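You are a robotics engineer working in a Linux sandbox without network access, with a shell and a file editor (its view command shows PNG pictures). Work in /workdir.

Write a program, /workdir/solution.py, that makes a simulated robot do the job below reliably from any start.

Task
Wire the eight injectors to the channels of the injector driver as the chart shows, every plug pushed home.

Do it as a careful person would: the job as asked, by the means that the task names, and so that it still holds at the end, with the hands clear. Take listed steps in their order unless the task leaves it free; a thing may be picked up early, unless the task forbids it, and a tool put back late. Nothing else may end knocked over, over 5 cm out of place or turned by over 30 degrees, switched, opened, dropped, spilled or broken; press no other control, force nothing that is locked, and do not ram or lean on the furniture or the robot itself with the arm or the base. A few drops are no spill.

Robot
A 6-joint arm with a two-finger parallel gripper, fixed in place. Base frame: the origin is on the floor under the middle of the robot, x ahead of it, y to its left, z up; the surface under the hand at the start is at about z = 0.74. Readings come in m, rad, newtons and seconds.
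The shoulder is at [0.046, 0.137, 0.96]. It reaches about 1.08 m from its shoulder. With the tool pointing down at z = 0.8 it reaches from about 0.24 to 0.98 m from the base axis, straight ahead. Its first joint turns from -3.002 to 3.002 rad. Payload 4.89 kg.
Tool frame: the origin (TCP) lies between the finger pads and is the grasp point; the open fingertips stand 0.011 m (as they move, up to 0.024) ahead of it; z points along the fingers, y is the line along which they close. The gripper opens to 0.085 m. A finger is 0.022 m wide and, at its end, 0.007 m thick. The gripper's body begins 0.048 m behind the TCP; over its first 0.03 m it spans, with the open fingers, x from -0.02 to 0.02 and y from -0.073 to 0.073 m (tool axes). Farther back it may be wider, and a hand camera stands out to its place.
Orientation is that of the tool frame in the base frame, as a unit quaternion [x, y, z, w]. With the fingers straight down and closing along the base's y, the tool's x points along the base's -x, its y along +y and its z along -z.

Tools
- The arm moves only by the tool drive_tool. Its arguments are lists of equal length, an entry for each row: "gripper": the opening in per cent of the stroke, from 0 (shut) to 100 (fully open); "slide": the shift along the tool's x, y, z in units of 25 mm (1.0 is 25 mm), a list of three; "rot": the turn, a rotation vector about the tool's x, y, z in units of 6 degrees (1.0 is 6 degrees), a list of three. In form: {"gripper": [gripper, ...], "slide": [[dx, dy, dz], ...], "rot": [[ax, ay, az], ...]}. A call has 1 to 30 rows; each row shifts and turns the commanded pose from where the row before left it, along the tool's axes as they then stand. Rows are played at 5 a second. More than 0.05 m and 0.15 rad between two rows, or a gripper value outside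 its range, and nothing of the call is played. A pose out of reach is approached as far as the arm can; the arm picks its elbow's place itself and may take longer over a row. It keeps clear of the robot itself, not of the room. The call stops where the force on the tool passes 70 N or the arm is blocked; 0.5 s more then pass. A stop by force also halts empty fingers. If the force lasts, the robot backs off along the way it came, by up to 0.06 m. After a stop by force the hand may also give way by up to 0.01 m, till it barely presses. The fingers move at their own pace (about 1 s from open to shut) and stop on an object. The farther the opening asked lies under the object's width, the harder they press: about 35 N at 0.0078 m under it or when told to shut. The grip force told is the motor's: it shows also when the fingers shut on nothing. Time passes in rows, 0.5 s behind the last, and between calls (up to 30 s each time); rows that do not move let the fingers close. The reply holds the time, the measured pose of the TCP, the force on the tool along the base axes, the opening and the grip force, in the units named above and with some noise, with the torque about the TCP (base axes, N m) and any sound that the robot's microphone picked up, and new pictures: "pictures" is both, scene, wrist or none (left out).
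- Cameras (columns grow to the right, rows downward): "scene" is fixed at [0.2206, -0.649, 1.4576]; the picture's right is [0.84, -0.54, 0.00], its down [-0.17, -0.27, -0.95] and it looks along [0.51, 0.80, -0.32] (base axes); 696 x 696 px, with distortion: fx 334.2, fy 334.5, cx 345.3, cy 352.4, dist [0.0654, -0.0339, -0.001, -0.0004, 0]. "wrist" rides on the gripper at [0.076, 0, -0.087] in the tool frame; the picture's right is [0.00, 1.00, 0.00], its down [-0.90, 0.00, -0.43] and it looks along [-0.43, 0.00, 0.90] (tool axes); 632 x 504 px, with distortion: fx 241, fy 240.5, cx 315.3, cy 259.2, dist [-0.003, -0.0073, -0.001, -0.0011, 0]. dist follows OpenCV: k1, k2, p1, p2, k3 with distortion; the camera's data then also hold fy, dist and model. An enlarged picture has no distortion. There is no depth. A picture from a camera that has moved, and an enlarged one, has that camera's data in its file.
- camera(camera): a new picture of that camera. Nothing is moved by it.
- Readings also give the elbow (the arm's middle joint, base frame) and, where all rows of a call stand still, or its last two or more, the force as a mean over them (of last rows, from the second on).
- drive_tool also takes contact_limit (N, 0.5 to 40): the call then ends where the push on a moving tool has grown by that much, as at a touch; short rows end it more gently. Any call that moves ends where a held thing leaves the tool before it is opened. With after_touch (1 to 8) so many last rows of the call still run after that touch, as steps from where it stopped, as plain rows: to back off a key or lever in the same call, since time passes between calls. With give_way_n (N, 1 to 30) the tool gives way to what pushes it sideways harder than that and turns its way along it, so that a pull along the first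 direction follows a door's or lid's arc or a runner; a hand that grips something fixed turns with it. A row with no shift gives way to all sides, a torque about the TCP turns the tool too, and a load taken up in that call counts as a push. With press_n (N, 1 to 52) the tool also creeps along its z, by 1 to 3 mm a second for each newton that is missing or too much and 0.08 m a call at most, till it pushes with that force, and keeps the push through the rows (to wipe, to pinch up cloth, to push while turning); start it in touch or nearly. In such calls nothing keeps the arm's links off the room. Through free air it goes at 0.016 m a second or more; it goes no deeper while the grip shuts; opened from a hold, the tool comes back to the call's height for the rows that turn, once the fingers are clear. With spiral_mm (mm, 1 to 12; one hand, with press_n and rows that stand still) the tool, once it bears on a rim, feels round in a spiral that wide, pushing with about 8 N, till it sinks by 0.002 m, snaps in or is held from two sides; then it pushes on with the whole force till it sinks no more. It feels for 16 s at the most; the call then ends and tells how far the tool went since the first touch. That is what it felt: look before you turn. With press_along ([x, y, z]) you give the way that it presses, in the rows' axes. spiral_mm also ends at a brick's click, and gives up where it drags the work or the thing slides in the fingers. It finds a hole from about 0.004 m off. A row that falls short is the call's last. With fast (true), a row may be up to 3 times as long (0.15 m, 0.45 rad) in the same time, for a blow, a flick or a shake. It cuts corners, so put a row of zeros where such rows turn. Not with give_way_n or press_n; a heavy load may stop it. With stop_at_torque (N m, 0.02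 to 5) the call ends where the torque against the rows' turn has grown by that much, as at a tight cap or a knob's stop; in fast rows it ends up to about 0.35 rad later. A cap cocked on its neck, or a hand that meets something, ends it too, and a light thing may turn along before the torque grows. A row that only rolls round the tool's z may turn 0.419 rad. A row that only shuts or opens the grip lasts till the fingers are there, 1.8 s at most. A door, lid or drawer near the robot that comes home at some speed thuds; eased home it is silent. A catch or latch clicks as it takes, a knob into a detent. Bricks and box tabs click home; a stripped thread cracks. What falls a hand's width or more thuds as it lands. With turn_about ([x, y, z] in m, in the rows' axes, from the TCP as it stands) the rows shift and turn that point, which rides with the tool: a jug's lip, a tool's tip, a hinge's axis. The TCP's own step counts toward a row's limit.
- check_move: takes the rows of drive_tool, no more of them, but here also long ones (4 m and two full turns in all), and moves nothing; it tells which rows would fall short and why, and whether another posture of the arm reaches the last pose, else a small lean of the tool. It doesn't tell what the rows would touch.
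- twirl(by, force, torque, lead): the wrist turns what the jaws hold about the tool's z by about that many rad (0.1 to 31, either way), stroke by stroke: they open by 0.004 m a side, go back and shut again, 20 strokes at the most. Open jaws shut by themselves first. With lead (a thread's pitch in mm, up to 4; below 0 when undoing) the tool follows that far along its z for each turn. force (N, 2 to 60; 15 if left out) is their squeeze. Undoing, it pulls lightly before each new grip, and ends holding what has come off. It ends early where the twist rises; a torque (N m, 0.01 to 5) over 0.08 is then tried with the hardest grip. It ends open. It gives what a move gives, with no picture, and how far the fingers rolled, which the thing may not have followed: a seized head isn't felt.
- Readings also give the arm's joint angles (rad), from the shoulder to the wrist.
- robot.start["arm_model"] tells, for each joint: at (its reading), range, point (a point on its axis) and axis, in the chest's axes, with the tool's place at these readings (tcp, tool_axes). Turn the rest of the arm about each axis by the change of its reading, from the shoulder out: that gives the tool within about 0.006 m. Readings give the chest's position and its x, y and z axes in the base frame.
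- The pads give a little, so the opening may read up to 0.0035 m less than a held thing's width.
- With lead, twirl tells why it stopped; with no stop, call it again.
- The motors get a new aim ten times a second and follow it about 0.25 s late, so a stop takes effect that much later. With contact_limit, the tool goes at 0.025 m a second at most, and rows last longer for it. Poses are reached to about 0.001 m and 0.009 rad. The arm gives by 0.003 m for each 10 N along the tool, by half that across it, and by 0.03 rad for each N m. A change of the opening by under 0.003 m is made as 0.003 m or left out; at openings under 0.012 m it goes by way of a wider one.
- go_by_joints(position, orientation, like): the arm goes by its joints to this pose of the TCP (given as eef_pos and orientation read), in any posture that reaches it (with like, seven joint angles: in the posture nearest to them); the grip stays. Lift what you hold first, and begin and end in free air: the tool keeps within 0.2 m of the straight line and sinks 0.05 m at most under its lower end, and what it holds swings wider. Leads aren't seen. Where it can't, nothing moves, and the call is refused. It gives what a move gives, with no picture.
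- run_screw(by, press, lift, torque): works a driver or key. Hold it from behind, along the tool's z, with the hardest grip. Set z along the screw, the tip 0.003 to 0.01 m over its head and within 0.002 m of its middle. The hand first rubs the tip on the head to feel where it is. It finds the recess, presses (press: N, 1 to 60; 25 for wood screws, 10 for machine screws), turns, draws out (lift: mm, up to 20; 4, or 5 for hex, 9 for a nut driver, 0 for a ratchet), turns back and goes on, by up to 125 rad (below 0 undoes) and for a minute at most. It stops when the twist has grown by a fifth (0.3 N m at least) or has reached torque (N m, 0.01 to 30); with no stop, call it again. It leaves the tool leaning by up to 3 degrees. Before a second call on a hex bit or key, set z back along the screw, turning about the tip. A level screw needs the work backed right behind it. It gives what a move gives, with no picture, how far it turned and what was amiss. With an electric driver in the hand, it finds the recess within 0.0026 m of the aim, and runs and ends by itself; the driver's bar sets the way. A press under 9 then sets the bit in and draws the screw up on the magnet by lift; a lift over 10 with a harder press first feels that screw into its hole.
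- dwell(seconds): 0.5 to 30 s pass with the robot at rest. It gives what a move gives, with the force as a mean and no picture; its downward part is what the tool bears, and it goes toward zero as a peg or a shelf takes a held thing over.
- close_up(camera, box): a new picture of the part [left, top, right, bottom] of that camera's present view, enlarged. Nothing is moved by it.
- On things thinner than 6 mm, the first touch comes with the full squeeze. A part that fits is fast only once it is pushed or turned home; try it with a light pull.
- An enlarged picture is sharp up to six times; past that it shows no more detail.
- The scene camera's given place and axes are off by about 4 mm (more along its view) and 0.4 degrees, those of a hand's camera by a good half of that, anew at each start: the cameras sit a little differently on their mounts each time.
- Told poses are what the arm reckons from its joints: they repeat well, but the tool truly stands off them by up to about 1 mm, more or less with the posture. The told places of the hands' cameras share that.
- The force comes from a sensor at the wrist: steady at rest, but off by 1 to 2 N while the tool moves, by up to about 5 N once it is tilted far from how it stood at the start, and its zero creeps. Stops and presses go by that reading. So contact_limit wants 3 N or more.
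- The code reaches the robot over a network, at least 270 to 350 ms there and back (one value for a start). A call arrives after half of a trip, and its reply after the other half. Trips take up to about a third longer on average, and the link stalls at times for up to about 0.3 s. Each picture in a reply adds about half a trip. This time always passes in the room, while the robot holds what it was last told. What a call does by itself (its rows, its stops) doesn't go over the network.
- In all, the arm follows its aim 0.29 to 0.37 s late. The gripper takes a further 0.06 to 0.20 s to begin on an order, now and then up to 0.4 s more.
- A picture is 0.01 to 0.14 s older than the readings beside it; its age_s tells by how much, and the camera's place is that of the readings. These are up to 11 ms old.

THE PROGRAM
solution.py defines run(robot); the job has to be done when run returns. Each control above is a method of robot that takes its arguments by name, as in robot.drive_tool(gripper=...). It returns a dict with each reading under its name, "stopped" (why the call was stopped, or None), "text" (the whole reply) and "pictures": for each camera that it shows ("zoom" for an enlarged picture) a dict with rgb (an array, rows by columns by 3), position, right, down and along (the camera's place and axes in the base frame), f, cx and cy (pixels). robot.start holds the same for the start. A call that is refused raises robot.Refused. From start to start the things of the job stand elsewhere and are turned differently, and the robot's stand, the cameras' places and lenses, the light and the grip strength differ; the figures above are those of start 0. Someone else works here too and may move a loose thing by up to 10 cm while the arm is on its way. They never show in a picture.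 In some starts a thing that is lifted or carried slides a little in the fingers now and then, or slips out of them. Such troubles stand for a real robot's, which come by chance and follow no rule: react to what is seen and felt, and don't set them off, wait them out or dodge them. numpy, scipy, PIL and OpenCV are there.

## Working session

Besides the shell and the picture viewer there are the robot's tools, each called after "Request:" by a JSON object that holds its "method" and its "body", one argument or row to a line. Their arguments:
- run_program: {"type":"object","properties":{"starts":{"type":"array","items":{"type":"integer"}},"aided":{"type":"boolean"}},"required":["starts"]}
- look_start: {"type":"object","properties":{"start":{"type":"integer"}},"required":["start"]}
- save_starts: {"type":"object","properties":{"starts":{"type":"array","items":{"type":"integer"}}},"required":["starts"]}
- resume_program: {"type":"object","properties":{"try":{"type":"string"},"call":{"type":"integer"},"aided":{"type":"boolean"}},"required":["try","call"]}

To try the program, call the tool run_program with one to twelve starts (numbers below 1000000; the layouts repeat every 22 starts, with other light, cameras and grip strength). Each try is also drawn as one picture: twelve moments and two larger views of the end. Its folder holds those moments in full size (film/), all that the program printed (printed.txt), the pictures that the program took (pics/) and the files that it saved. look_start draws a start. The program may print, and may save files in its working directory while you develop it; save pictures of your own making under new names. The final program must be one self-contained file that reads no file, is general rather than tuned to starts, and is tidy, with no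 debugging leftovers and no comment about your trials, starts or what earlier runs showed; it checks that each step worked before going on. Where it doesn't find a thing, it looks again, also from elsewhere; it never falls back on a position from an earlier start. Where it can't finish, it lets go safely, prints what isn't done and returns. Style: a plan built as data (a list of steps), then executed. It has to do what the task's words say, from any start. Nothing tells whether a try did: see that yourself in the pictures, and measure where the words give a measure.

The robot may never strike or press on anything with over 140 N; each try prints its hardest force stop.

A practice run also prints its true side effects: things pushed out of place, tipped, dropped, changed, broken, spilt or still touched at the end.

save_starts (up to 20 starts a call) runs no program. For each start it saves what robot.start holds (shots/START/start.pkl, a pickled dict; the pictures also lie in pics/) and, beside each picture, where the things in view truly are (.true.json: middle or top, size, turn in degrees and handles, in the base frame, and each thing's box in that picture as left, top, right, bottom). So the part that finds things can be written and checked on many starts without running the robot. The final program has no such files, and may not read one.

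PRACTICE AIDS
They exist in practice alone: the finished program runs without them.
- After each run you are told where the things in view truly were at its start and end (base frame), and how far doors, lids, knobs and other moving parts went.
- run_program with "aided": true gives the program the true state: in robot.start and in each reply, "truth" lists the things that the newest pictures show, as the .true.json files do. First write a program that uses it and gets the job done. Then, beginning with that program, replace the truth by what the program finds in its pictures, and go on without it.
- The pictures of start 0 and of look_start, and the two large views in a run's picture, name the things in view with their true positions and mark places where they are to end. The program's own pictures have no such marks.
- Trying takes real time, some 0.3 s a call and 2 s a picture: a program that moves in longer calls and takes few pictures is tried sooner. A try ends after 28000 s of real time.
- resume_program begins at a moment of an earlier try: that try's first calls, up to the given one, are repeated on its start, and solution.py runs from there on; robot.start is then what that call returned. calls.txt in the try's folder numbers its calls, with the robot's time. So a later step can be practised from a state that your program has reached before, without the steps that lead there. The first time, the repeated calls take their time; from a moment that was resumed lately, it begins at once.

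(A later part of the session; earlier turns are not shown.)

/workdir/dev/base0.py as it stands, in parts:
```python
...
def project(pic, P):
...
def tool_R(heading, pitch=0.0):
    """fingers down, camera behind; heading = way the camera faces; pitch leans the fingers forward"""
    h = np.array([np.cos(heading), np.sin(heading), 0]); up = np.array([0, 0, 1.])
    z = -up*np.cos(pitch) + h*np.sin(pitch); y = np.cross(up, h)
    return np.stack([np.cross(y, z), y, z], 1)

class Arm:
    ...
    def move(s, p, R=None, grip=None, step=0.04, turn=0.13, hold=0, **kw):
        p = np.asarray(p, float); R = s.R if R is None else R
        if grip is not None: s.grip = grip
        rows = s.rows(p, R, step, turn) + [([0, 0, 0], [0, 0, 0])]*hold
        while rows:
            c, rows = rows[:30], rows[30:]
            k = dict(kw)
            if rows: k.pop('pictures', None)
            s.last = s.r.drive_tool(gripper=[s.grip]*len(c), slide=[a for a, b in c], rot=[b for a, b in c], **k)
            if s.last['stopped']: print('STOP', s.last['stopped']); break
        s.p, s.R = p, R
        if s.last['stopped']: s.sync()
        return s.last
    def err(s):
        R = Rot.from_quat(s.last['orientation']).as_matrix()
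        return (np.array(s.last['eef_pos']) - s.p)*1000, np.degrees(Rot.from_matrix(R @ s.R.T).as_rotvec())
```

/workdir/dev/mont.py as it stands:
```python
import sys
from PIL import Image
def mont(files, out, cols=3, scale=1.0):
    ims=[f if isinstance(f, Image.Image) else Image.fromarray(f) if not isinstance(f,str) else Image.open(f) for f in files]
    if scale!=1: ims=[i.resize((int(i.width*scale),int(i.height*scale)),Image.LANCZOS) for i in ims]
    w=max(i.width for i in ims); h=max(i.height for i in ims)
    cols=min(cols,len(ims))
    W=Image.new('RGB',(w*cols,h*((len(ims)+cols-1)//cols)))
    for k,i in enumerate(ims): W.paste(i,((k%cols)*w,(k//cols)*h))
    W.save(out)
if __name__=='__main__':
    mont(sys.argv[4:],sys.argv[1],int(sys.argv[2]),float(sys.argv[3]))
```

```bash
cd /workdir; python3 - <<'EOF'
import json, numpy as np
for i in range(22):
    T={}
    for c in ('scene','wrist'):
        for t in json.load(open(f'shots/{i}/pics/000_{c}.true.json'))['things']: T[t['name']]=t
    print(i,' '.join(f"{k[:2]}{k.split()[1][0]}({t['centre'][0]:.2f},{t['centre'][1]:.2f},{t['centre'][2]*1000-740:.0f},t{t['tilt']},h{(t['foot_top_z'][1]-t['foot_top_z'][0])*1000:.0f})" for k,t in T.items() if 'plug' in k and (t['tilt']!=90 or k.startswith('red pin') or k.startswith('green f') or abs(t['centre'][2]-.746)>.0005)))
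EOF
cat > dev/explore4.py <<'EOF'
def run(robot):
    a = Arm(robot)
    up = np.array([0, 0, 1.])
    shots = {}
    def H(y): return np.array([np.cos(np.radians(y)), np.sin(np.radians(y)), 0])
    hd = 44.95; c = np.array([0.6403, 0.3702, 0.74])
    def W(x, y, z): return c + H(hd)*x + H(hd + 90)*y + up*z
    F = np.array([H(hd), H(hd + 90), up])
    th = 15
    def rep(name):
        r = a.last
        print(name, 't', r['t'], 'pos', F @ (np.array(r['eef_pos']) - c)*1000, 'err', F @ a.err()[0], 'F', F @ np.array(r.get('mean force', r['force'])), 'w', r['width'], r['grip_force'], r['stopped'], [l for l in r['text'].split('\n') if l.split(':')[0] not in ('t','eef_pos','orientation','force','mean force','ft_torque','width','grip_force','joint angles','elbow','chest position','chest axes',"joints allow a turn about the tool's z of")])
    def snap(name, P, half=53):
        shots[name] = robot.camera(camera='wrist')['pictures']['wrist']
        u, v = project(shots[name], P)[0]
        shots[name + 'z'] = robot.close_up(camera='wrist', box=[int(u - half), int(v - half*.8), int(u + half), int(v + half*.8)])['pictures']['zoom']
    # table touch
    R = tool_R(np.radians(hd), np.radians(th))
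    a.move(W(-.12, 0, .25), R, grip=16)
    a.move(W(-.12, 0, .035), R, hold=3); rep('above')
    a.move(W(-.12, 0, .020), R, contact_limit=4, step=.002); rep('touch')
    a.move(a.p, hold=2); rep('touch2')
    a.move(W(-.12, 0, .08), R, grip=35)
    def job(name, body, yaw, sock, reach):
        R = tool_R(np.radians(yaw), np.radians(th))
        g = body - H(yaw)*0.005; g[2] = 0.74 + 0.0268
        a.move(g + up*0.08, R, grip=38)
        a.move(g, R, hold=2); rep('down'); snap(name + 'pre', body)
        a.move(g, R, grip=0, hold=3); rep('shut'); snap(name + 'shut', body)
        a.move(g + up*0.05, R, hold=2); rep('lift'); snap(name + 'lift', body + up*0.05)
        R = tool_R(np.radians(hd), np.radians(th))
        home = sock - H(hd)*0.020 + up*(0.0268 - 0.0065)
        s = home - H(hd)*(reach + 0.004)
        s2 = s - H(hd)*0.02; s2[2] = max(s2[2], 0.74 + 0.08)
        b = a.p.copy(); b[2] = s2[2]; a.move(b)
        a.move(s2, R, step=0.02)
        a.move(s, R, hold=3); rep('front'); snap(name + 'front', sock)
        shots[name + 'scene'] = robot.camera(camera='scene')['pictures']['scene']
        for k in range(int(reach*500) + 8):
            a.move(s + H(hd)*0.002*(k + 1), R, hold=2); rep('in%d' % k)
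            if abs(F[0] @ np.array(a.last['force'])) > 40: break
        snap(name + 'in', sock)
        a.move(home, R, hold=2); rep('relax')
        a.move(home - H(hd)*0.001, R, hold=2); rep('pull')
        a.move(home, R, grip=30, hold=3); rep('open'); snap(name + 'open', sock)
        a.move(home + up*.08 - H(hd)*.01, R, hold=2); snap(name + 'after', sock)
    job('pin', np.array([0.399, 0.395, 0.7465]) - H(-63)*0.003, -63, W(0, 0.023, 0.030), 0.016)
    a.move(W(-.1, 0.1, .25), tool_R(np.radians(hd), 0), pictures='both')
    shots['end'] = a.last['pictures']['wrist']
    print([t for t in a.last['truth'] if 'red' in t['name']])
    pickle.dump(shots, open('shots.pkl', 'wb'))
EOF
cat dev/base0.py dev/explore4.py > solution.py
```

```text
0 rep(0.40,0.40,6,t90,h13) blf(0.43,0.60,7,t88,h14) grf(0.56,0.71,6,t90,h13)
1 rep(0.33,0.33,6,t90,h13) grf(0.48,0.67,6,t90,h13)
2 rep(0.40,0.32,6,t90,h13) grf(0.58,0.64,6,t90,h13)
3 rep(0.45,0.30,6,t90,h13) grf(0.54,0.61,6,t90,h13)
4 rep(0.36,0.31,6,t90,h13) grf(0.48,0.67,6,t90,h13)
5 rep(0.26,0.34,6,t90,h13) grf(0.47,0.63,6,t90,h13)
6 rep(0.34,0.40,6,t90,h13) grf(0.50,0.73,6,t90,h13)
7 rep(0.36,0.26,6,t90,h13) blf(0.39,0.42,7,t89,h14) grf(0.53,0.54,6,t90,h13)
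8 rep(0.46,0.25,6,t90,h13) grf(0.62,0.52,6,t90,h13)
9 rep(0.48,0.40,6,t90,h13) grf(0.64,0.64,6,t90,h13)
10 rep(0.46,-0.11,6,t90,h13) grf(0.75,-0.36,6,t90,h13)
11 rep(0.23,0.40,6,t90,h13) ref(0.25,0.44,7,t88,h14) grf(0.43,0.67,6,t90,h13)
12 rep(0.40,0.26,6,t90,h13) grf(0.59,0.61,6,t90,h13)
13 rep(0.43,0.34,6,t90,h13) grf(0.65,0.63,6,t90,h13)
14 rep(0.33,0.43,6,t90,h13) grf(0.55,0.67,6,t90,h13)
15 rep(0.10,0.50,6,t90,h13) blp(0.17,0.57,7,t89,h14) blf(0.18,0.61,7,t88,h14) grf(0.30,0.77,6,t90,h13) whp(0.43,0.12,7,t89,h14) whf(0.45,0.16,7,t88,h14)
16 rep(0.40,0.23,6,t90,h13) blp(0.39,0.31,7,t89,h14) blf(0.41,0.34,7,t90,h13) grf(0.64,0.52,6,t90,h13) whf(0.75,-0.07,7,t88,h14)
17 rep(0.26,0.40,6,t90,h13) grf(0.51,0.60,6,t90,h13)
18 rep(0.38,0.28,6,t90,h13) grf(0.51,0.55,6,t90,h13)
19 rep(0.37,0.48,6,t90,h13) grf(0.54,0.72,6,t90,h13)
20 rep(0.32,0.44,6,t90,h13) blp(0.39,0.52,7,t89,h14) blf(0.39,0.57,7,t89,h14) grf(0.58,0.68,6,t90,h13)
21 rep(0.34,0.23,6,t90,h13) grf(0.56,0.52,6,t90,h13)
```

Request:
{"method": "run_program", "body": {
  "starts": [0],
  "aided": true
}}

```text
start 0: the program ran to its end; ended at 70 s after 48 calls; force stops 0; side effects: none; picture: runs/006_start0/film.png
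truly, at the start (base frame, m): red injector lead middle [0.367, 0.504, 0.743]; red pin plug middle [0.399, 0.395, 0.746], turned -153.0 degrees; red flat plug middle [0.435, 0.417, 0.746], turned -153.0 degrees; blue injector lead middle [0.358, 0.68, 0.743]; blue pin plug middle [0.396, 0.573, 0.746], turned -150.0 degrees; blue flat plug middle [0.431, 0.597, 0.747], turned -150.0 degrees; yellow injector lead middle [0.413, 0.672, 0.744]; yellow pin plug middle [0.494, 0.592, 0.746], turned -124.0 degrees; yellow flat plug middle [0.515, 0.629, 0.746], turned -124.0 degrees; green injector lead middle [0.469, 0.769, 0.743]; green pin plug middle [0.533, 0.675, 0.746], turned -135.0 degrees; green flat plug middle [0.561, 0.707, 0.746], turned -135.0 degrees; white injector lead middle [0.775, -0.03, 0.743]; white pin plug middle [0.718, 0.069, 0.746], turned 19.0 degrees; white flat plug middle [0.759, 0.08, 0.746], turned 19.0 degrees; orange injector lead middle [0.809, 0.075, 0.743]
truly, at the end (base frame, m): red injector lead middle [0.495, 0.303, 0.743]; red pin plug middle [0.602, 0.368, 0.746], turned -46.0 degrees; red flat plug middle [0.5, 0.421, 0.746], turned -20.0 degrees; blue injector lead middle [0.358, 0.68, 0.743]; blue pin plug middle [0.396, 0.573, 0.746], turned -150.0 degrees; blue flat plug middle [0.431, 0.597, 0.747], turned -150.0 degrees; yellow injector lead middle [0.413, 0.672, 0.744]; yellow pin plug middle [0.494, 0.592, 0.746], turned -124.0 degrees; yellow flat plug middle [0.515, 0.629, 0.746], turned -124.0 degrees; green injector lead middle [0.469, 0.769, 0.743]; green pin plug middle [0.533, 0.675, 0.746], turned -135.0 degrees; green flat plug middle [0.561, 0.707, 0.746], turned -135.0 degrees; white injector lead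 middle [0.775, -0.03, 0.743]; white pin plug middle [0.718, 0.069, 0.746], turned 19.0 degrees; white flat plug middle [0.759, 0.08, 0.746], turned 19.0 degrees; orange injector lead middle [0.809, 0.075, 0.743]
os [-34.5966  21.8194  50.1   ] err [-2.5966 -1.1806 -0.2   ] F [-7.6731  1.0893  1.7   ] w 0.0127 34.9 None []
in4 t 40.1 pos [-34.5259  21.8902  50.3   ] err [-4.5259 -1.1098  0.    ] F [-13.3646   0.2853   2.91  ] w 0.0127 35.0 None []
in5 t 41.7 pos [-34.3846  22.0317  50.4   ] err [-6.3846 -0.9683  0.1   ] F [-19.1971  -0.9996   3.91  ] w 0.0127 34.6 None []
in6 t 43.3 pos [-34.3846  22.0317  50.5   ] err [-8.3846 -0.9683  0.2   ] F [-26.0215  -0.0793   5.21  ] w 0.0127 34.7 None []
in7 t 44.9 pos [-34.1726  22.1026  50.7   ] err [-10.1726  -0.8974   0.4   ] F [-31.8754  -1.1733   6.14  ] w 0.0127 34.8 None []
in8 t 46.4 pos [-33.6775  22.0324  50.3   ] err [-11.6775  -0.9676   0.    ] F [-37.0026  -0.3646   6.18  ] w 0.0127 35.1 None []
in9 t 48.0 pos [-32.5462  22.0333  49.6   ] err [-12.5462  -0.9667  -0.7   ] F [-38.4798  -1.066    4.93  ] w 0.0127 34.6 None []
in10 t 49.6 pos [-30.2835  22.1767  48.9   ] err [-12.2835  -0.8233  -1.4   ] F [-38.1894  -1.695    2.61  ] w 0.0127 34.7 None []
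in11 t 51.1 pos [-25.3339  22.3225  47.7   ] err [-9.3339 -0.6775 -2.6   ] F [-28.7703  -2.1676  -0.03  ] w 0.0127 35.0 None []
in12 t 52.7 pos [-23.1417  22.1123  48.1   ] err [-9.1417 -0.8877 -2.2   ] F [-28.1633  -0.9367  -1.26  ] w 0.0127 34.8 None []
in13 t 54.3 pos [-20.1012  22.1856  47.4   ] err [-8.1012 -0.8144 -2.9   ] F [-24.8107  -1.9238  -1.7   ] w 0.0133 34.9 None []
in14 t 55.9 pos [-18.1921  22.258   48.    ] err [-8.1921 -0.742  -2.3   ] F [-24.2805  -1.8031  -1.68  ] w 0.0133 34.4 None []
in15 t 57.5 pos [-16.6364  22.2594  47.3   ] err [-8.6364 -0.7406 -3.    ] F [-24.2097  -1.8313  -1.68  ] w 0.0133 34.9 None []
relax t 60.0 pos [-20.4546  21.9732  50.4   ] err [-0.4546 -1.0268  0.1   ] F [-0.0988 -0.2688 -0.04  ] w 0.0127 34.3 None []
pull t 61.6 pos [-21.3026  21.4068  50.2   ] err [-0.3026 -1.5932 -0.1   ] F [ 0.347  -0.5725 -0.03  ] w 0.0127 35.1 None []
open t 63.4 pos [-20.3838  21.9025  50.2   ] err [-0.3838 -1.0975 -0.1   ] F [ 0.4386 -0.2259  0.16  ] w 0.026 0.2 None []
[{'name': 'red injector lead', 'centre': [0.495, 0.303, 0.743], 'corners': [[0.451, 0.25, 0.742], [0.476, 0.236, 0.742], [0.584, 0.35, 0.746], [0.492, 0.399, 0.746]], 'top_z': 0.746}, {'name': 'red pin plug', 'centre': [0.602, 0.368, 0.746], 'size': [0.013, 0.013, 0.056], 'yaw': -46.0, 'tilt': 90, 'foot_top_z': [0.74, 0.753]}, {'name': 'red flat plug', 'centre': [0.5, 0.421, 0.746], 'size': [0.017, 0.013, 0.05], 'yaw': -20.0, 'tilt': 90, 'foot_top_z': [0.74, 0.753]}]
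```

```bash
cd /workdir; head -16 runs/006_start0/printed.txt | cut -c1-260; python3 - <<'EOF'
import sys,pickle; sys.path.insert(0,'/workdir/dev')
from mont import mont
s=pickle.load(open('/workdir/runs/006_start0/shots.pkl','rb'))
print(list(s))
mont([s[k]['rgb'] for k in ['pinprez','pinshutz','pinlift','pinfront','pinfrontz','pininz']],'/workdir/pics/a.png')
EOF
```

```text
above t 5.0 pos [-120.2085    0.3194   34.9   ] err [-0.2085  0.3194 -0.1   ] F [ 0.2901 -0.2331  0.11  ] w 0.014 0.1 None []
STOP stopped in row 7: the force on the tool changed by as much as was asked; the commanded pose now lies on the row's line, as far along as the tool got
touch t 7.3 pos [-120.138     0.5316   26.7   ] err [0. 0. 0.] F [ 0.7072 -0.1408  0.5   ] w 0.014 0.2 stopped in row 7: the force on the tool changed by as much as was asked; the commanded pose now lies on the row's line, as far along as the tool got ["stoppe
touch2 t 8.9 pos [-120.138     0.5316   26.7   ] err [0. 0. 0.] F [ 0.5022 -0.1763  0.33  ] w 0.0143 0.1 None []
down t 16.7 pos [-150.9257  195.3127   28.1   ] err [-0.1384 -0.3254  1.3   ] F [ 0.5589 -0.2894  0.46  ] w 0.0333 0.0 None []
shut t 20.1 pos [-150.9257  195.3127   28.2   ] err [-0.1384 -0.3254  1.4   ] F [-0.0774 -0.4597  1.    ] w 0.0127 35.1 None []
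lift t 22.9 pos [-150.9959  194.8176   77.5   ] err [-0.2087 -0.8204  0.7   ] F [ 0.0284 -0.1697  0.35  ] w 0.0127 34.5 None []
front t 30.8 pos [-40.2534  21.8145  50.    ] err [-0.2534 -1.1855 -0.3   ] F [ 0.375  -0.2896  0.22  ] w 0.0133 34.3 None []
in0 t 33.8 pos [-38.2035  22.5941  49.9   ] err [-0.2035 -0.4059 -0.4   ] F [-0.0425  0.0424  0.13  ] w 0.0133 34.3 None []
in1 t 35.4 pos [-36.0816  21.8888  49.9   ] err [-0.0816 -1.1112 -0.4   ] F [ 0.1629 -0.2756  0.27  ] w 0.0133 34.8 None []
in2 t 37.0 pos [-34.7381  21.9607  50.    ] err [-0.7381 -1.0393 -0.3   ] F [-2.5664 -0.4901  0.47  ] w 0.0127 34.9 None []
in3 t 38.6 pos [-34.5966  21.8194  50.1   ] err [-2.5966 -1.1806 -0.2   ] F [-7.6731  1.0893  1.7   ] w 0.0127 34.9 None []
in4 t 40.1 pos [-34.5259  21.8902  50.3   ] err [-4.5259 -1.1098  0.    ] F [-13.3646   0.2853   2.91  ] w 0.0127 35.0 None []
in5 t 41.7 pos [-34.3846  22.0317  50.4   ] err [-6.3846 -0.9683  0.1   ] F [-19.1971  -0.9996   3.91  ] w 0.0127 34.6 None []
in6 t 43.3 pos [-34.3846  22.0317  50.5   ] err [-8.3846 -0.9683  0.2   ] F [-26.0215  -0.0793   5.21  ] w 0.0127 34.7 None []
in7 t 44.9 pos [-34.1726  22.1026  50.7   ] err [-10.1726  -0.8974   0.4   ] F [-31.8754  -1.1733   6.14  ] w 0.0127 34.8 None []
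['pinpre', 'pinprez', 'pinshut', 'pinshutz', 'pinlift', 'pinliftz', 'pinfront', 'pinfrontz', 'pinscene', 'pinin', 'pininz', 'pinopen', 'pinopenz', 'pinafter', 'pinafterz', 'end']
```

View /workdir/pics/a.png

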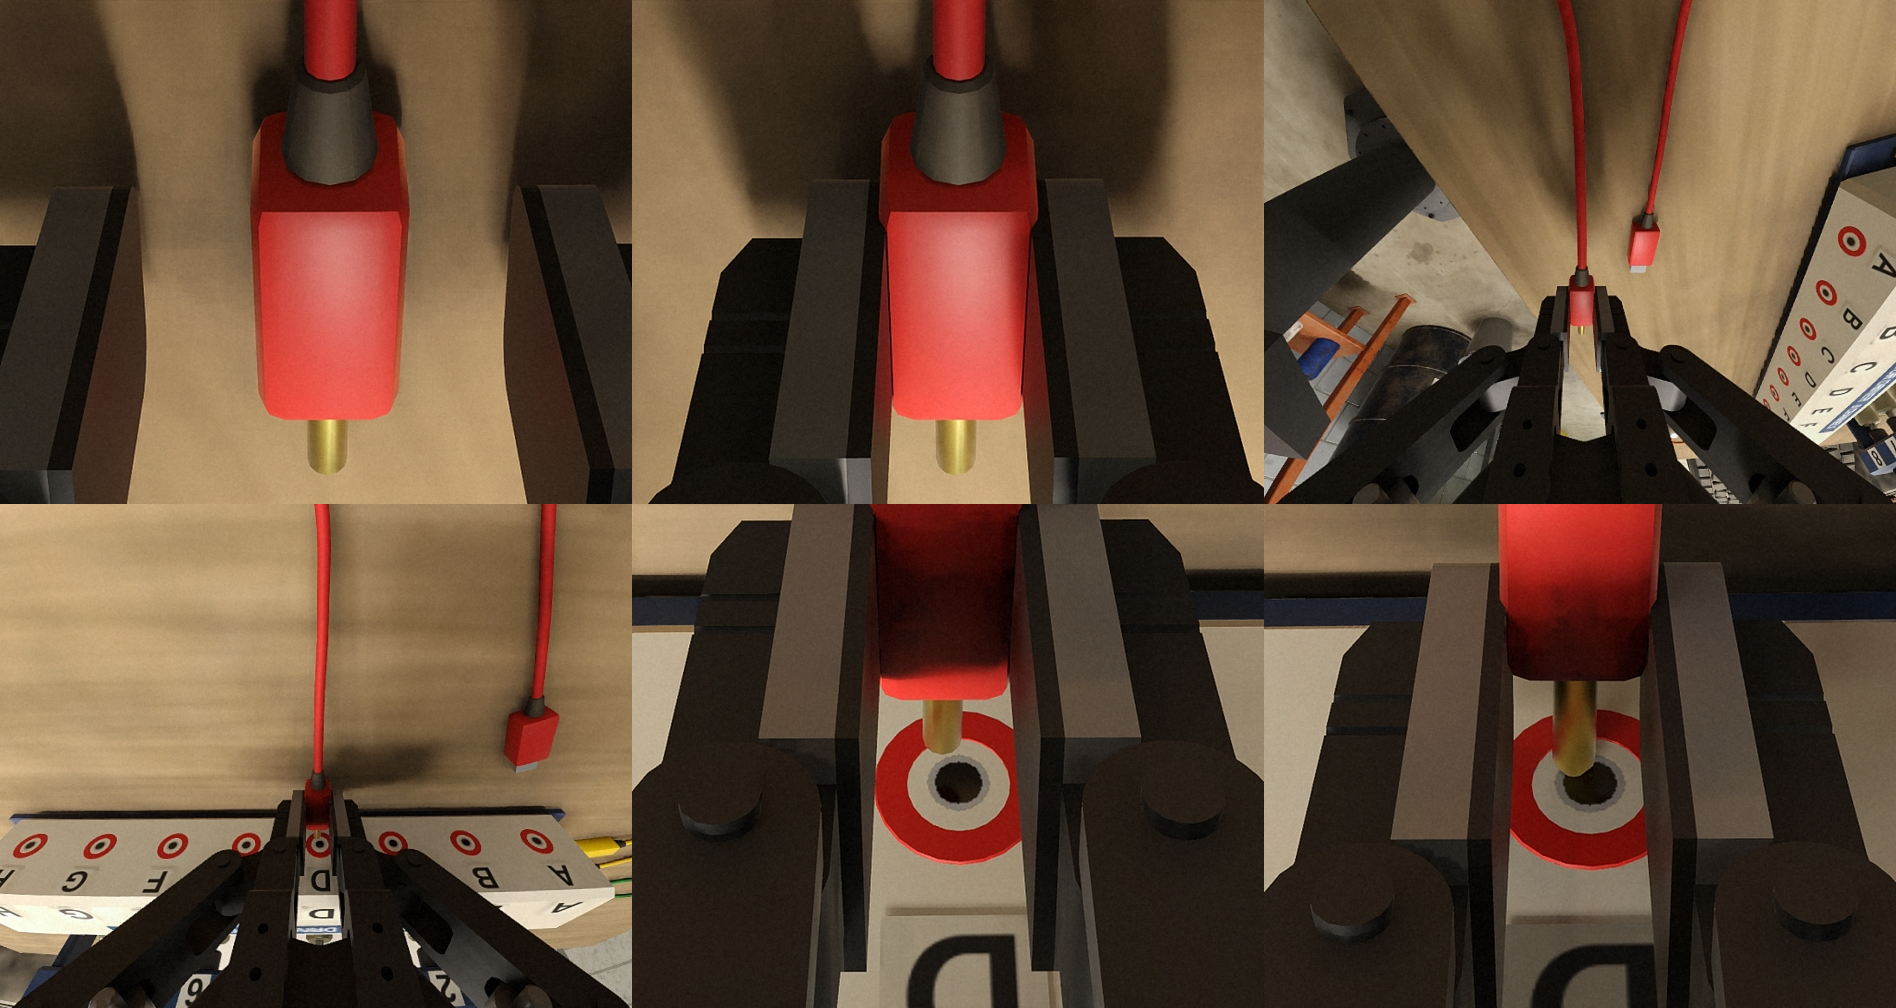

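```bash
cd /workdir
cat > dev/exp_common.py <<'EOF'
up = np.array([0, 0, 1.])
def H(y): return np.array([np.cos(np.radians(y)), np.sin(np.radians(y)), 0])
hd = 44.95; c = np.array([0.6403, 0.3702, 0.74])
def W(x, y, z): return c + H(hd)*x + H(hd + 90)*y + up*z
F = np.array([H(hd), H(hd + 90), up])
STD = ('t','eef_pos','orientation','force','mean force','ft_torque','width','grip_force','joint angles','elbow','chest position','chest axes',"joints allow a turn about the tool's z of",'stopped')
class X(Arm):
    shots = {}
    def rep(a, name):
        r = a.last
        print(name, 't', r['t'], 'pos', np.round(F @ (np.array(r['eef_pos']) - c)*1000, 1), 'err', np.round(F @ a.err()[0], 1), 'F', np.round(F @ np.array(r.get('mean force', r['force'])), 1), 'w', r['width'], (r['stopped'] or '')[:50], [l for l in r['text'].split('\n') if l.split(':')[0] not in STD and not l.startswith('stopped')])
    def snap(a, name, P, half=53):
        a.shots[name] = a.r.camera(camera='wrist')['pictures']['wrist']
        u, v = project(a.shots[name], P)[0]
        a.shots[name + 'z'] = a.r.close_up(camera='wrist', box=[int(u - half), int(v - half*.8), int(u + half), int(v + half*.8)])['pictures']['zoom']
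    def at(a): return np.array(a.last['eef_pos'])
    def exact(a, p, R=None, n=3):
        a.move(p if R is not None else a.p + p - a.at(), R, hold=1)
        for i in range(n):
            e = p - a.at()
            if np.abs(e).max() < 0.00025: break
            a.move(a.p + e, hold=1)
EOF
sed -i "s/print('STOP', s.last\['stopped'\]); break/break/" dev/base0.py
cat > dev/explore5.py <<'EOF'
def run(robot):
    a = X(robot); th = 15
    R = tool_R(np.radians(hd), np.radians(th))
    a.move(W(-.12, 0.1, .25), R, grip=38)
    for ax in (1, 2):
        for k in range(6):
            a.move(a.p + F[ax]*0.0003); a.rep('step%d' % ax)
        for k in range(4):
            a.move(a.p - F[ax]*0.0003); a.rep('back%d' % ax)
    body = np.array([0.399, 0.395, 0.7465]) - H(-63)*0.003; yaw = -63
    Rg = tool_R(np.radians(yaw), np.radians(th))
    g = body - H(yaw)*0.005; g[2] = 0.74 + 0.0281
    a.move(g + up*0.08, Rg); a.exact(g, Rg); a.rep('down')
    a.move(a.p, grip=0, hold=3); a.move(a.p + up*.05)
    s = W(-0.039, 0.0236, 0.0525)
    a.move(s - H(hd)*0.02 + up*.03, R, step=.02); a.exact(s, R); a.rep('front'); a.snap('front', W(0, .023, .031))
    for k in range(16):
        a.move(a.p + H(hd)*0.002, hold=2); a.rep('in%d' % k)
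        if abs(F[0] @ np.array(a.last['force'])) > 28: break
    a.snap('in', W(0, .023, .031))
    for k in range(20):
        a.move(a.p - H(hd)*0.002, hold=2); a.rep('out%d' % k)
        if F[0] @ (a.at() - s) < 0.001: break
    a.exact(s); a.snap('again', W(0, .023, .031))
    for d in [(1, 0), (1.5, 0), (2, 0), (-1, 0), (-1.5, 0), (-2, 0), (0, 1), (0, 1.5), (0, 2), (0, -1), (0, -1.5), (0, -2)]:
        a.exact(s + F[1]*d[0]/1000 + up*d[1]/1000)
        p0 = a.p.copy()
        a.move(a.p + H(hd)*0.010, step=0.002, hold=2); a.rep('try %s' % (d,))
        a.move(p0)
    pickle.dump(a.shots, open('shots.pkl', 'wb'))
EOF
cat dev/base0.py dev/exp_common.py dev/explore5.py > solution.py
```

```text
(no output)
```

Request:
{"method": "run_program", "body": {
  "starts": [0],
  "aided": true
}}

```text
start 0: the program ran to its end; ended at 208 s after 141 calls; force stops 0; side effects: il red lead a is still touched; picture: runs/007_start0/film.png
truly, at the start (base frame, m): red injector lead middle [0.367, 0.504, 0.743]; red pin plug middle [0.399, 0.395, 0.746], turned -153.0 degrees; red flat plug middle [0.435, 0.417, 0.746], turned -153.0 degrees; blue injector lead middle [0.358, 0.68, 0.743]; blue pin plug middle [0.396, 0.573, 0.746], turned -150.0 degrees; blue flat plug middle [0.431, 0.597, 0.747], turned -150.0 degrees; yellow injector lead middle [0.413, 0.672, 0.744]; yellow pin plug middle [0.494, 0.592, 0.746], turned -124.0 degrees; yellow flat plug middle [0.515, 0.629, 0.746], turned -124.0 degrees; green injector lead middle [0.469, 0.769, 0.743]; green pin plug middle [0.533, 0.675, 0.746], turned -135.0 degrees; green flat plug middle [0.561, 0.707, 0.746], turned -135.0 degrees; white injector lead middle [0.775, -0.03, 0.743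]; white pin plug middle [0.718, 0.069, 0.746], turned 19.0 degrees; white flat plug middle [0.759, 0.08, 0.746], turned 19.0 degrees; orange injector lead middle [0.809, 0.075, 0.743]
truly, at the end (base frame, m): red injector lead middle [0.5, 0.301, 0.748]; red pin plug middle [0.601, 0.365, 0.769], turned -45.0 degrees; red flat plug middle [0.502, 0.423, 0.746], turned -13.0 degrees; blue injector lead middle [0.358, 0.68, 0.743]; blue pin plug middle [0.396, 0.573, 0.746], turned -150.0 degrees; blue flat plug middle [0.431, 0.597, 0.747], turned -150.0 degrees; yellow injector lead middle [0.413, 0.672, 0.744]; yellow pin plug middle [0.494, 0.592, 0.746], turned -124.0 degrees; yellow flat plug middle [0.515, 0.629, 0.746], turned -124.0 degrees; green injector lead middle [0.469, 0.769, 0.743]; white injector lead middle [0.775, -0.03, 0.743]; white pin plug middle [0.718, 0.069, 0.746], turned 19.0 degrees; white flat plug middle [0.759, 0.08, 0.746], turned 19.0 degrees; orange injector lead middle [0.809, 0.075, 0.743]; orange pin plug middle [0.746, 0.17, 0.746], turned 23.0 degrees; orange flat plug middle [0.786, 0.184, 0.746], turned 23.0 degrees
5] err [-7.7  0.1 -0.2] F [-24.7   0.7   2.9] w 0.0127  []
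out1 t 74.7 pos [-18.4  23.6  52.4] err [-5.7  0.1 -0.3] F [-17.6  -0.4   1.7] w 0.0127  []
out2 t 76.3 pos [-18.5  23.5  52.3] err [-3.8  0.1 -0.4] F [-10.8  -0.1  -1.2] w 0.0127  []
out3 t 77.9 pos [-18.5  23.5  52.2] err [-1.8  0.1 -0.5] F [-7.3  0.6 -1.8] w 0.0127  []
out4 t 79.5 pos [-18.6  23.5  52.1] err [ 0.   0.1 -0.6] F [-0.9 -0.2 -3.3] w 0.0127  []
out5 t 81.0 pos [-18.8  23.5  51.9] err [ 1.9  0.1 -0.8] F [ 5.3  0.7 -4.4] w 0.0127  []
out6 t 82.6 pos [-18.7  23.5  51.9] err [ 4.  -0.  -0.8] F [11.6 -0.2 -5.9] w 0.0127  []
out7 t 84.2 pos [-19.8  23.3  51.8] err [ 4.8 -0.2 -0.9] F [14.6  0.6 -6.1] w 0.0127  []
out8 t 85.7 pos [-22.   23.2  51.7] err [ 4.7 -0.2 -1. ] F [14.8  0.8 -5.8] w 0.0127  []
out9 t 87.3 pos [-27.1  23.2  51.9] err [ 1.6 -0.2 -0.8] F [ 5.5  1.  -3. ] w 0.0127  []
out10 t 88.9 pos [-28.6  23.5  51.9] err [ 2.1 -0.  -0.8] F [ 5.   0.4 -3.3] w 0.0127  []
out11 t 90.5 pos [-32.6  23.4  52.8] err [ 0.  -0.1  0.1] F [ 0.5 -0.3 -2.3] w 0.0127  ['heard: pop']
out12 t 92.0 pos [-34.7  22.9  52.6] err [-0.  -0.6 -0.1] F [ 0.2 -0.1 -0.3] w 0.0127  []
out13 t 93.6 pos [-37.1  23.4  52.5] err [-0.5 -0.1 -0.2] F [ 0.1 -0.  -0.1] w 0.0127  []
out14 t 95.2 pos [-38.9  22.9  52.3] err [-0.2 -0.6 -0.4] F [ 0.1  0.1 -0.1] w 0.0127  []
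try (1, 0) t 109.6 pos [-30.1  23.8  52.1] err [-1.3 -1.   0. ] F [-4.2 -2.8  0.8] w 0.0127  []
try (1.5, 0) t 118.6 pos [-30.3  24.   52.3] err [-1.2 -1.1 -0.3] F [-3.5 -4.8 -0. ] w 0.0127  []
try (2, 0) t 127.7 pos [-29.7  24.   52.3] err [-1.4 -1.5  0.5] F [-4.5 -4.9  0.9] w 0.0127  []
try (-1, 0) t 136.8 pos [-30.3  23.4  52. ] err [-2.1  0.2  0.4] F [-3.6 -0.2  1.4] w 0.0127  []
try (-1.5, 0) t 145.8 pos [-30.3  23.3  52.2] err [-2.   1.1  0.4] F [-3.5  2.7  1.9] w 0.0127  []
try (-2, 0) t 154.8 pos [-30.4  23.2  52.2] err [-2.3  1.5  0.1] F [-3.5  2.9  1.3] w 0.0127  []
try (0, 1) t 163.8 pos [-30.4  23.5  52.2] err [-2.2 -0.4 -0.5] F [-2.9 -1.6 -1.5] w 0.0127  []
try (0, 1.5) t 172.9 pos [-34.2  23.4  54.5] err [-6.3  0.   0.7] F [-16.1  -1.4   3.5] w 0.0127  []
try (0, 2) t 181.9 pos [-34.1  23.3  54.7] err [-6.6  0.   0.6] F [-16.3  -1.    3.5] w 0.0127  []
try (0, -1) t 190.9 pos [-30.3  23.6  52.2] err [-3.  -0.2  0.8] F [-3.2 -1.9  1.3] w 0.0127  []
try (0, -1.5) t 197.2 pos [-30.1  23.5  52. ] err [-3.4  0.1  1.3] F [-4.  -1.2  1.5] w 0.0127  []
try (0, -2) t 206.3 pos [-29.7  23.5  51.5] err [-3.1 -0.1  1.8] F [-5.1 -0.4  3.8] w 0.0127  []
```

```bash
cd /workdir; cut -c1-200 runs/$(ls runs | tail -1)/printed.txt | head -62
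```

```text
step1 t 3.4 pos [-120.2   99.9  250.2] err [-0.2 -0.4  0.2] F [ 0.4 -0.2  0. ] w 0.0325  []
step1 t 4.6 pos [-120.2   99.9  250.2] err [-0.2 -0.7  0.2] F [ 0.2 -0.2  0. ] w 0.0325  []
step1 t 5.8 pos [-120.2  100.7  250.3] err [-0.2 -0.2  0.3] F [ 0.4 -0.3  0.2] w 0.0325  []
step1 t 7.0 pos [-120.1  100.7  250.3] err [-0.1 -0.5  0.3] F [ 0.2 -0.2  0. ] w 0.0325  []
step1 t 8.2 pos [-120.1  100.7  250.3] err [-0.1 -0.8  0.3] F [ 0.3 -0.1  0. ] w 0.0325  []
step1 t 9.3 pos [-120.5  101.8  250.3] err [-0.5 -0.   0.3] F [ 0.5 -0.2  0. ] w 0.0325  []
back1 t 10.5 pos [-120.5  101.8  250.3] err [-0.5  0.3  0.3] F [-0.1  0.1  0. ] w 0.0325  []
back1 t 11.7 pos [-120.   100.7  250.2] err [-0.  -0.5  0.2] F [ 0.3 -0.3 -0.2] w 0.0325  []
back1 t 12.9 pos [-119.9  100.8  250.2] err [ 0.1 -0.1  0.2] F [ 0.3 -0.3 -0.1] w 0.0325  []
back1 t 14.1 pos [-119.9  100.8  250.2] err [0.1 0.2 0.2] F [ 0.4 -0.3 -0.1] w 0.0325  []
step2 t 15.2 pos [-120.1  100.8  250.1] err [-0.1  0.2 -0.2] F [ 0.2 -0.4 -0.1] w 0.0325  []
step2 t 16.4 pos [-119.8  100.9  251.3] err [0.2 0.3 0.7] F [ 0.2 -0.4  0. ] w 0.0325  []
step2 t 17.6 pos [-119.8  100.9  251.3] err [0.2 0.3 0.4] F [ 0.  -0.4  0. ] w 0.0325  []
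step2 t 18.8 pos [-119.8  100.9  251.3] err [0.2 0.3 0.1] F [-0.1 -0.3  0.3] w 0.0325  []
step2 t 20.0 pos [-119.8  100.9  251.3] err [ 0.2  0.3 -0.2] F [ 0.3 -0.4  0. ] w 0.0325  []
step2 t 21.1 pos [-120.2  100.9  252.2] err [-0.2  0.3  0.4] F [ 0.1 -0.3  0. ] w 0.0325  []
back2 t 22.3 pos [-120.2  100.9  252.1] err [-0.2  0.3  0.6] F [-0.1 -0.6 -0.1] w 0.0325  []
back2 t 23.5 pos [-119.9  100.9  251.5] err [0.1 0.3 0.3] F [ 0.1 -0.6  0.2] w 0.0325  []
back2 t 24.7 pos [-119.9  100.9  251.5] err [0.1 0.3 0.6] F [-0.1 -0.4  0.3] w 0.0325  []
back2 t 25.9 pos [-119.9  100.9  251.5] err [0.1 0.3 0.9] F [ 0.  -0.6  0. ] w 0.0325  []
down t 35.5 pos [-150.1  195.2   28.3] err [ 0.4 -0.   0.5] F [ 0.  -0.3  0.7] w 0.0325  []
front t 46.1 pos [-39.3  23.7  52.4] err [-0.6  0.2 -0.3] F [ 0.6 -0.1  0.4] w 0.0133  []
in0 t 48.6 pos [-36.6  22.9  52.3] err [ 0.  -0.6 -0.4] F [ 0.3 -0.1  0. ] w 0.0133  []
in1 t 50.2 pos [-34.9  23.2  52.3] err [-0.2 -0.2 -0.4] F [ 0.  -0.3  0.1] w 0.0133  []
in2 t 51.8 pos [-32.9  23.   52.2] err [-0.2 -0.5 -0.5] F [-0.7  0.6  0.1] w 0.0127  []
in3 t 53.3 pos [-31.1  23.7  51.9] err [-0.4  0.2 -0.8] F [-1.3  0.  -0. ] w 0.0127  []
in4 t 54.9 pos [-30.2  23.5  51.9] err [-1.5  0.  -0.8] F [-3.7  0.7 -0.8] w 0.0127  []
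in5 t 56.5 pos [-29.1  23.5  52.4] err [-2.4  0.  -0.3] F [-6.1  0.2 -0.8] w 0.0127  []
in6 t 58.0 pos [-26.5  23.5  52.1] err [-1.8 -0.  -0.6] F [-4.9 -0.  -2. ] w 0.0127  []
in7 t 59.6 pos [-24.9  23.5  52.4] err [-2.2 -0.  -0.3] F [-6.8  0.7 -1.7] w 0.0127  []
in8 t 61.2 pos [-23.9  23.5  52.3] err [-3.2  0.1 -0.4] F [-10.7  -0.1  -1.1] w 0.0127  []
in9 t 62.7 pos [-23.1  23.5  52.3] err [-4.5  0.1 -0.4] F [-14.6  -0.6   1.2] w 0.0127  []
in10 t 64.3 pos [-22.4  23.6  52.5] err [-5.7  0.1 -0.2] F [-18.1   0.8   2.4] w 0.0127  []
in11 t 65.9 pos [-19.7  23.6  52.4] err [-5.   0.1 -0.3] F [-14.7   0.9   1.5] w 0.0127  ['heard: snap']
in12 t 67.5 pos [-18.4  23.5  52.4] err [-5.7 -0.  -0.3] F [-17.7   1.1   1.8] w 0.0127  []
in13 t 69.0 pos [-18.3  23.5  52.5] err [-7.7  0.1 -0.2] F [-24.2   0.9   3.1] w 0.0127  []
in14 t 70.6 pos [-18.3  23.6  52.6] err [-9.6  0.1 -0.1] F [-30.7   0.1   3.9] w 0.0127  []
out0 t 73.2 pos [-18.3  23.5  52.5] err [-7.7  0.1 -0.2] F [-24.7   0.7   2.9] w 0.0127  []
out1 t 74.7 pos [-18.4  23.6  52.4] err [-5.7  0.1 -0.3] F [-17.6  -0.4   1.7] w 0.0127  []
out2 t 76.3 pos [-18.5  23.5  52.3] err [-3.8  0.1 -0.4] F [-10.8  -0.1  -1.2] w 0.0127  []
out3 t 77.9 pos [-18.5  23.5  52.2] err [-1.8  0.1 -0.5] F [-7.3  0.6 -1.8] w 0.0127  []
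out4 t 79.5 pos [-18.6  23.5  52.1] err [ 0.   0.1 -0.6] F [-0.9 -0.2 -3.3] w 0.0127  []
out5 t 81.0 pos [-18.8  23.5  51.9] err [ 1.9  0.1 -0.8] F [ 5.3  0.7 -4.4] w 0.0127  []
out6 t 82.6 pos [-18.7  23.5  51.9] err [ 4.  -0.  -0.8] F [11.6 -0.2 -5.9] w 0.0127  []
out7 t 84.2 pos [-19.8  23.3  51.8] err [ 4.8 -0.2 -0.9] F [14.6  0.6 -6.1] w 0.0127  []
out8 t 85.7 pos [-22.   23.2  51.7] err [ 4.7 -0.2 -1. ] F [14.8  0.8 -5.8] w 0.0127  []
out9 t 87.3 pos [-27.1  23.2  51.9] err [ 1.6 -0.2 -0.8] F [ 5.5  1.  -3. ] w 0.0127  []
out10 t 88.9 pos [-28.6  23.5  51.9] err [ 2.1 -0.  -0.8] F [ 5.   0.4 -3.3] w 0.0127  []
out11 t 90.5 pos [-32.6  23.4  52.8] err [ 0.  -0.1  0.1] F [ 0.5 -0.3 -2.3] w 0.0127  ['heard: pop']
out12 t 92.0 pos [-34.7  22.9  52.6] err [-0.  -0.6 -0.1] F [ 0.2 -0.1 -0.3] w 0.0127  []
out13 t 93.6 pos [-37.1  23.4  52.5] err [-0.5 -0.1 -0.2] F [ 0.1 -0.  -0.1] w 0.0127  []
out14 t 95.2 pos [-38.9  22.9  52.3] err [-0.2 -0.6 -0.4] F [ 0.1  0.1 -0.1] w 0.0127  []
try (1, 0) t 109.6 pos [-30.1  23.8  52.1] err [-1.3 -1.   0. ] F [-4.2 -2.8  0.8] w 0.0127  []
try (1.5, 0) t 118.6 pos [-30.3  24.   52.3] err [-1.2 -1.1 -0.3] F [-3.5 -4.8 -0. ] w 0.0127  []
try (2, 0) t 127.7 pos [-29.7  24.   52.3] err [-1.4 -1.5  0.5] F [-4.5 -4.9  0.9] w 0.0127  []
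try (-1, 0) t 136.8 pos [-30.3  23.4  52. ] err [-2.1  0.2  0.4] F [-3.6 -0.2  1.4] w 0.0127  []
try (-1.5, 0) t 145.8 pos [-30.3  23.3  52.2] err [-2.   1.1  0.4] F [-3.5  2.7  1.9] w 0.0127  []
try (-2, 0) t 154.8 pos [-30.4  23.2  52.2] err [-2.3  1.5  0.1] F [-3.5  2.9  1.3] w 0.0127  []
try (0, 1) t 163.8 pos [-30.4  23.5  52.2] err [-2.2 -0.4 -0.5] F [-2.9 -1.6 -1.5] w 0.0127  []
try (0, 1.5) t 172.9 pos [-34.2  23.4  54.5] err [-6.3  0.   0.7] F [-16.1  -1.4   3.5] w 0.0127  []
try (0, 2) t 181.9 pos [-34.1  23.3  54.7] err [-6.6  0.   0.6] F [-16.3  -1.    3.5] w 0.0127  []
try (0, -1) t 190.9 pos [-30.3  23.6  52.2] err [-3.  -0.2  0.8] F [-3.2 -1.9  1.3] w 0.0127  []
```

```bash
cd /workdir
cat > dev/survey1.py <<'EOF'
def run(robot):
    a = Arm(robot); shots = {}
    az = np.arctan2(a.p[1], a.p[0]); az = np.clip(az, -0.4, 0.4)
    p = np.array([0.45*np.cos(az), 0.45*np.sin(az), 1.26])
    r = a.move(p, tool_R(az, np.radians(10)), step=0.048, turn=0.14, hold=1, pictures='wrist')
    shots['over'] = r['pictures']['wrist']; shots['r'] = {k: v for k, v in r.items() if k != 'pictures'}
    pickle.dump(shots, open('shots.pkl', 'wb'))
EOF
cat dev/base0.py dev/survey1.py > solution.py
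```

```text
(no output)
```

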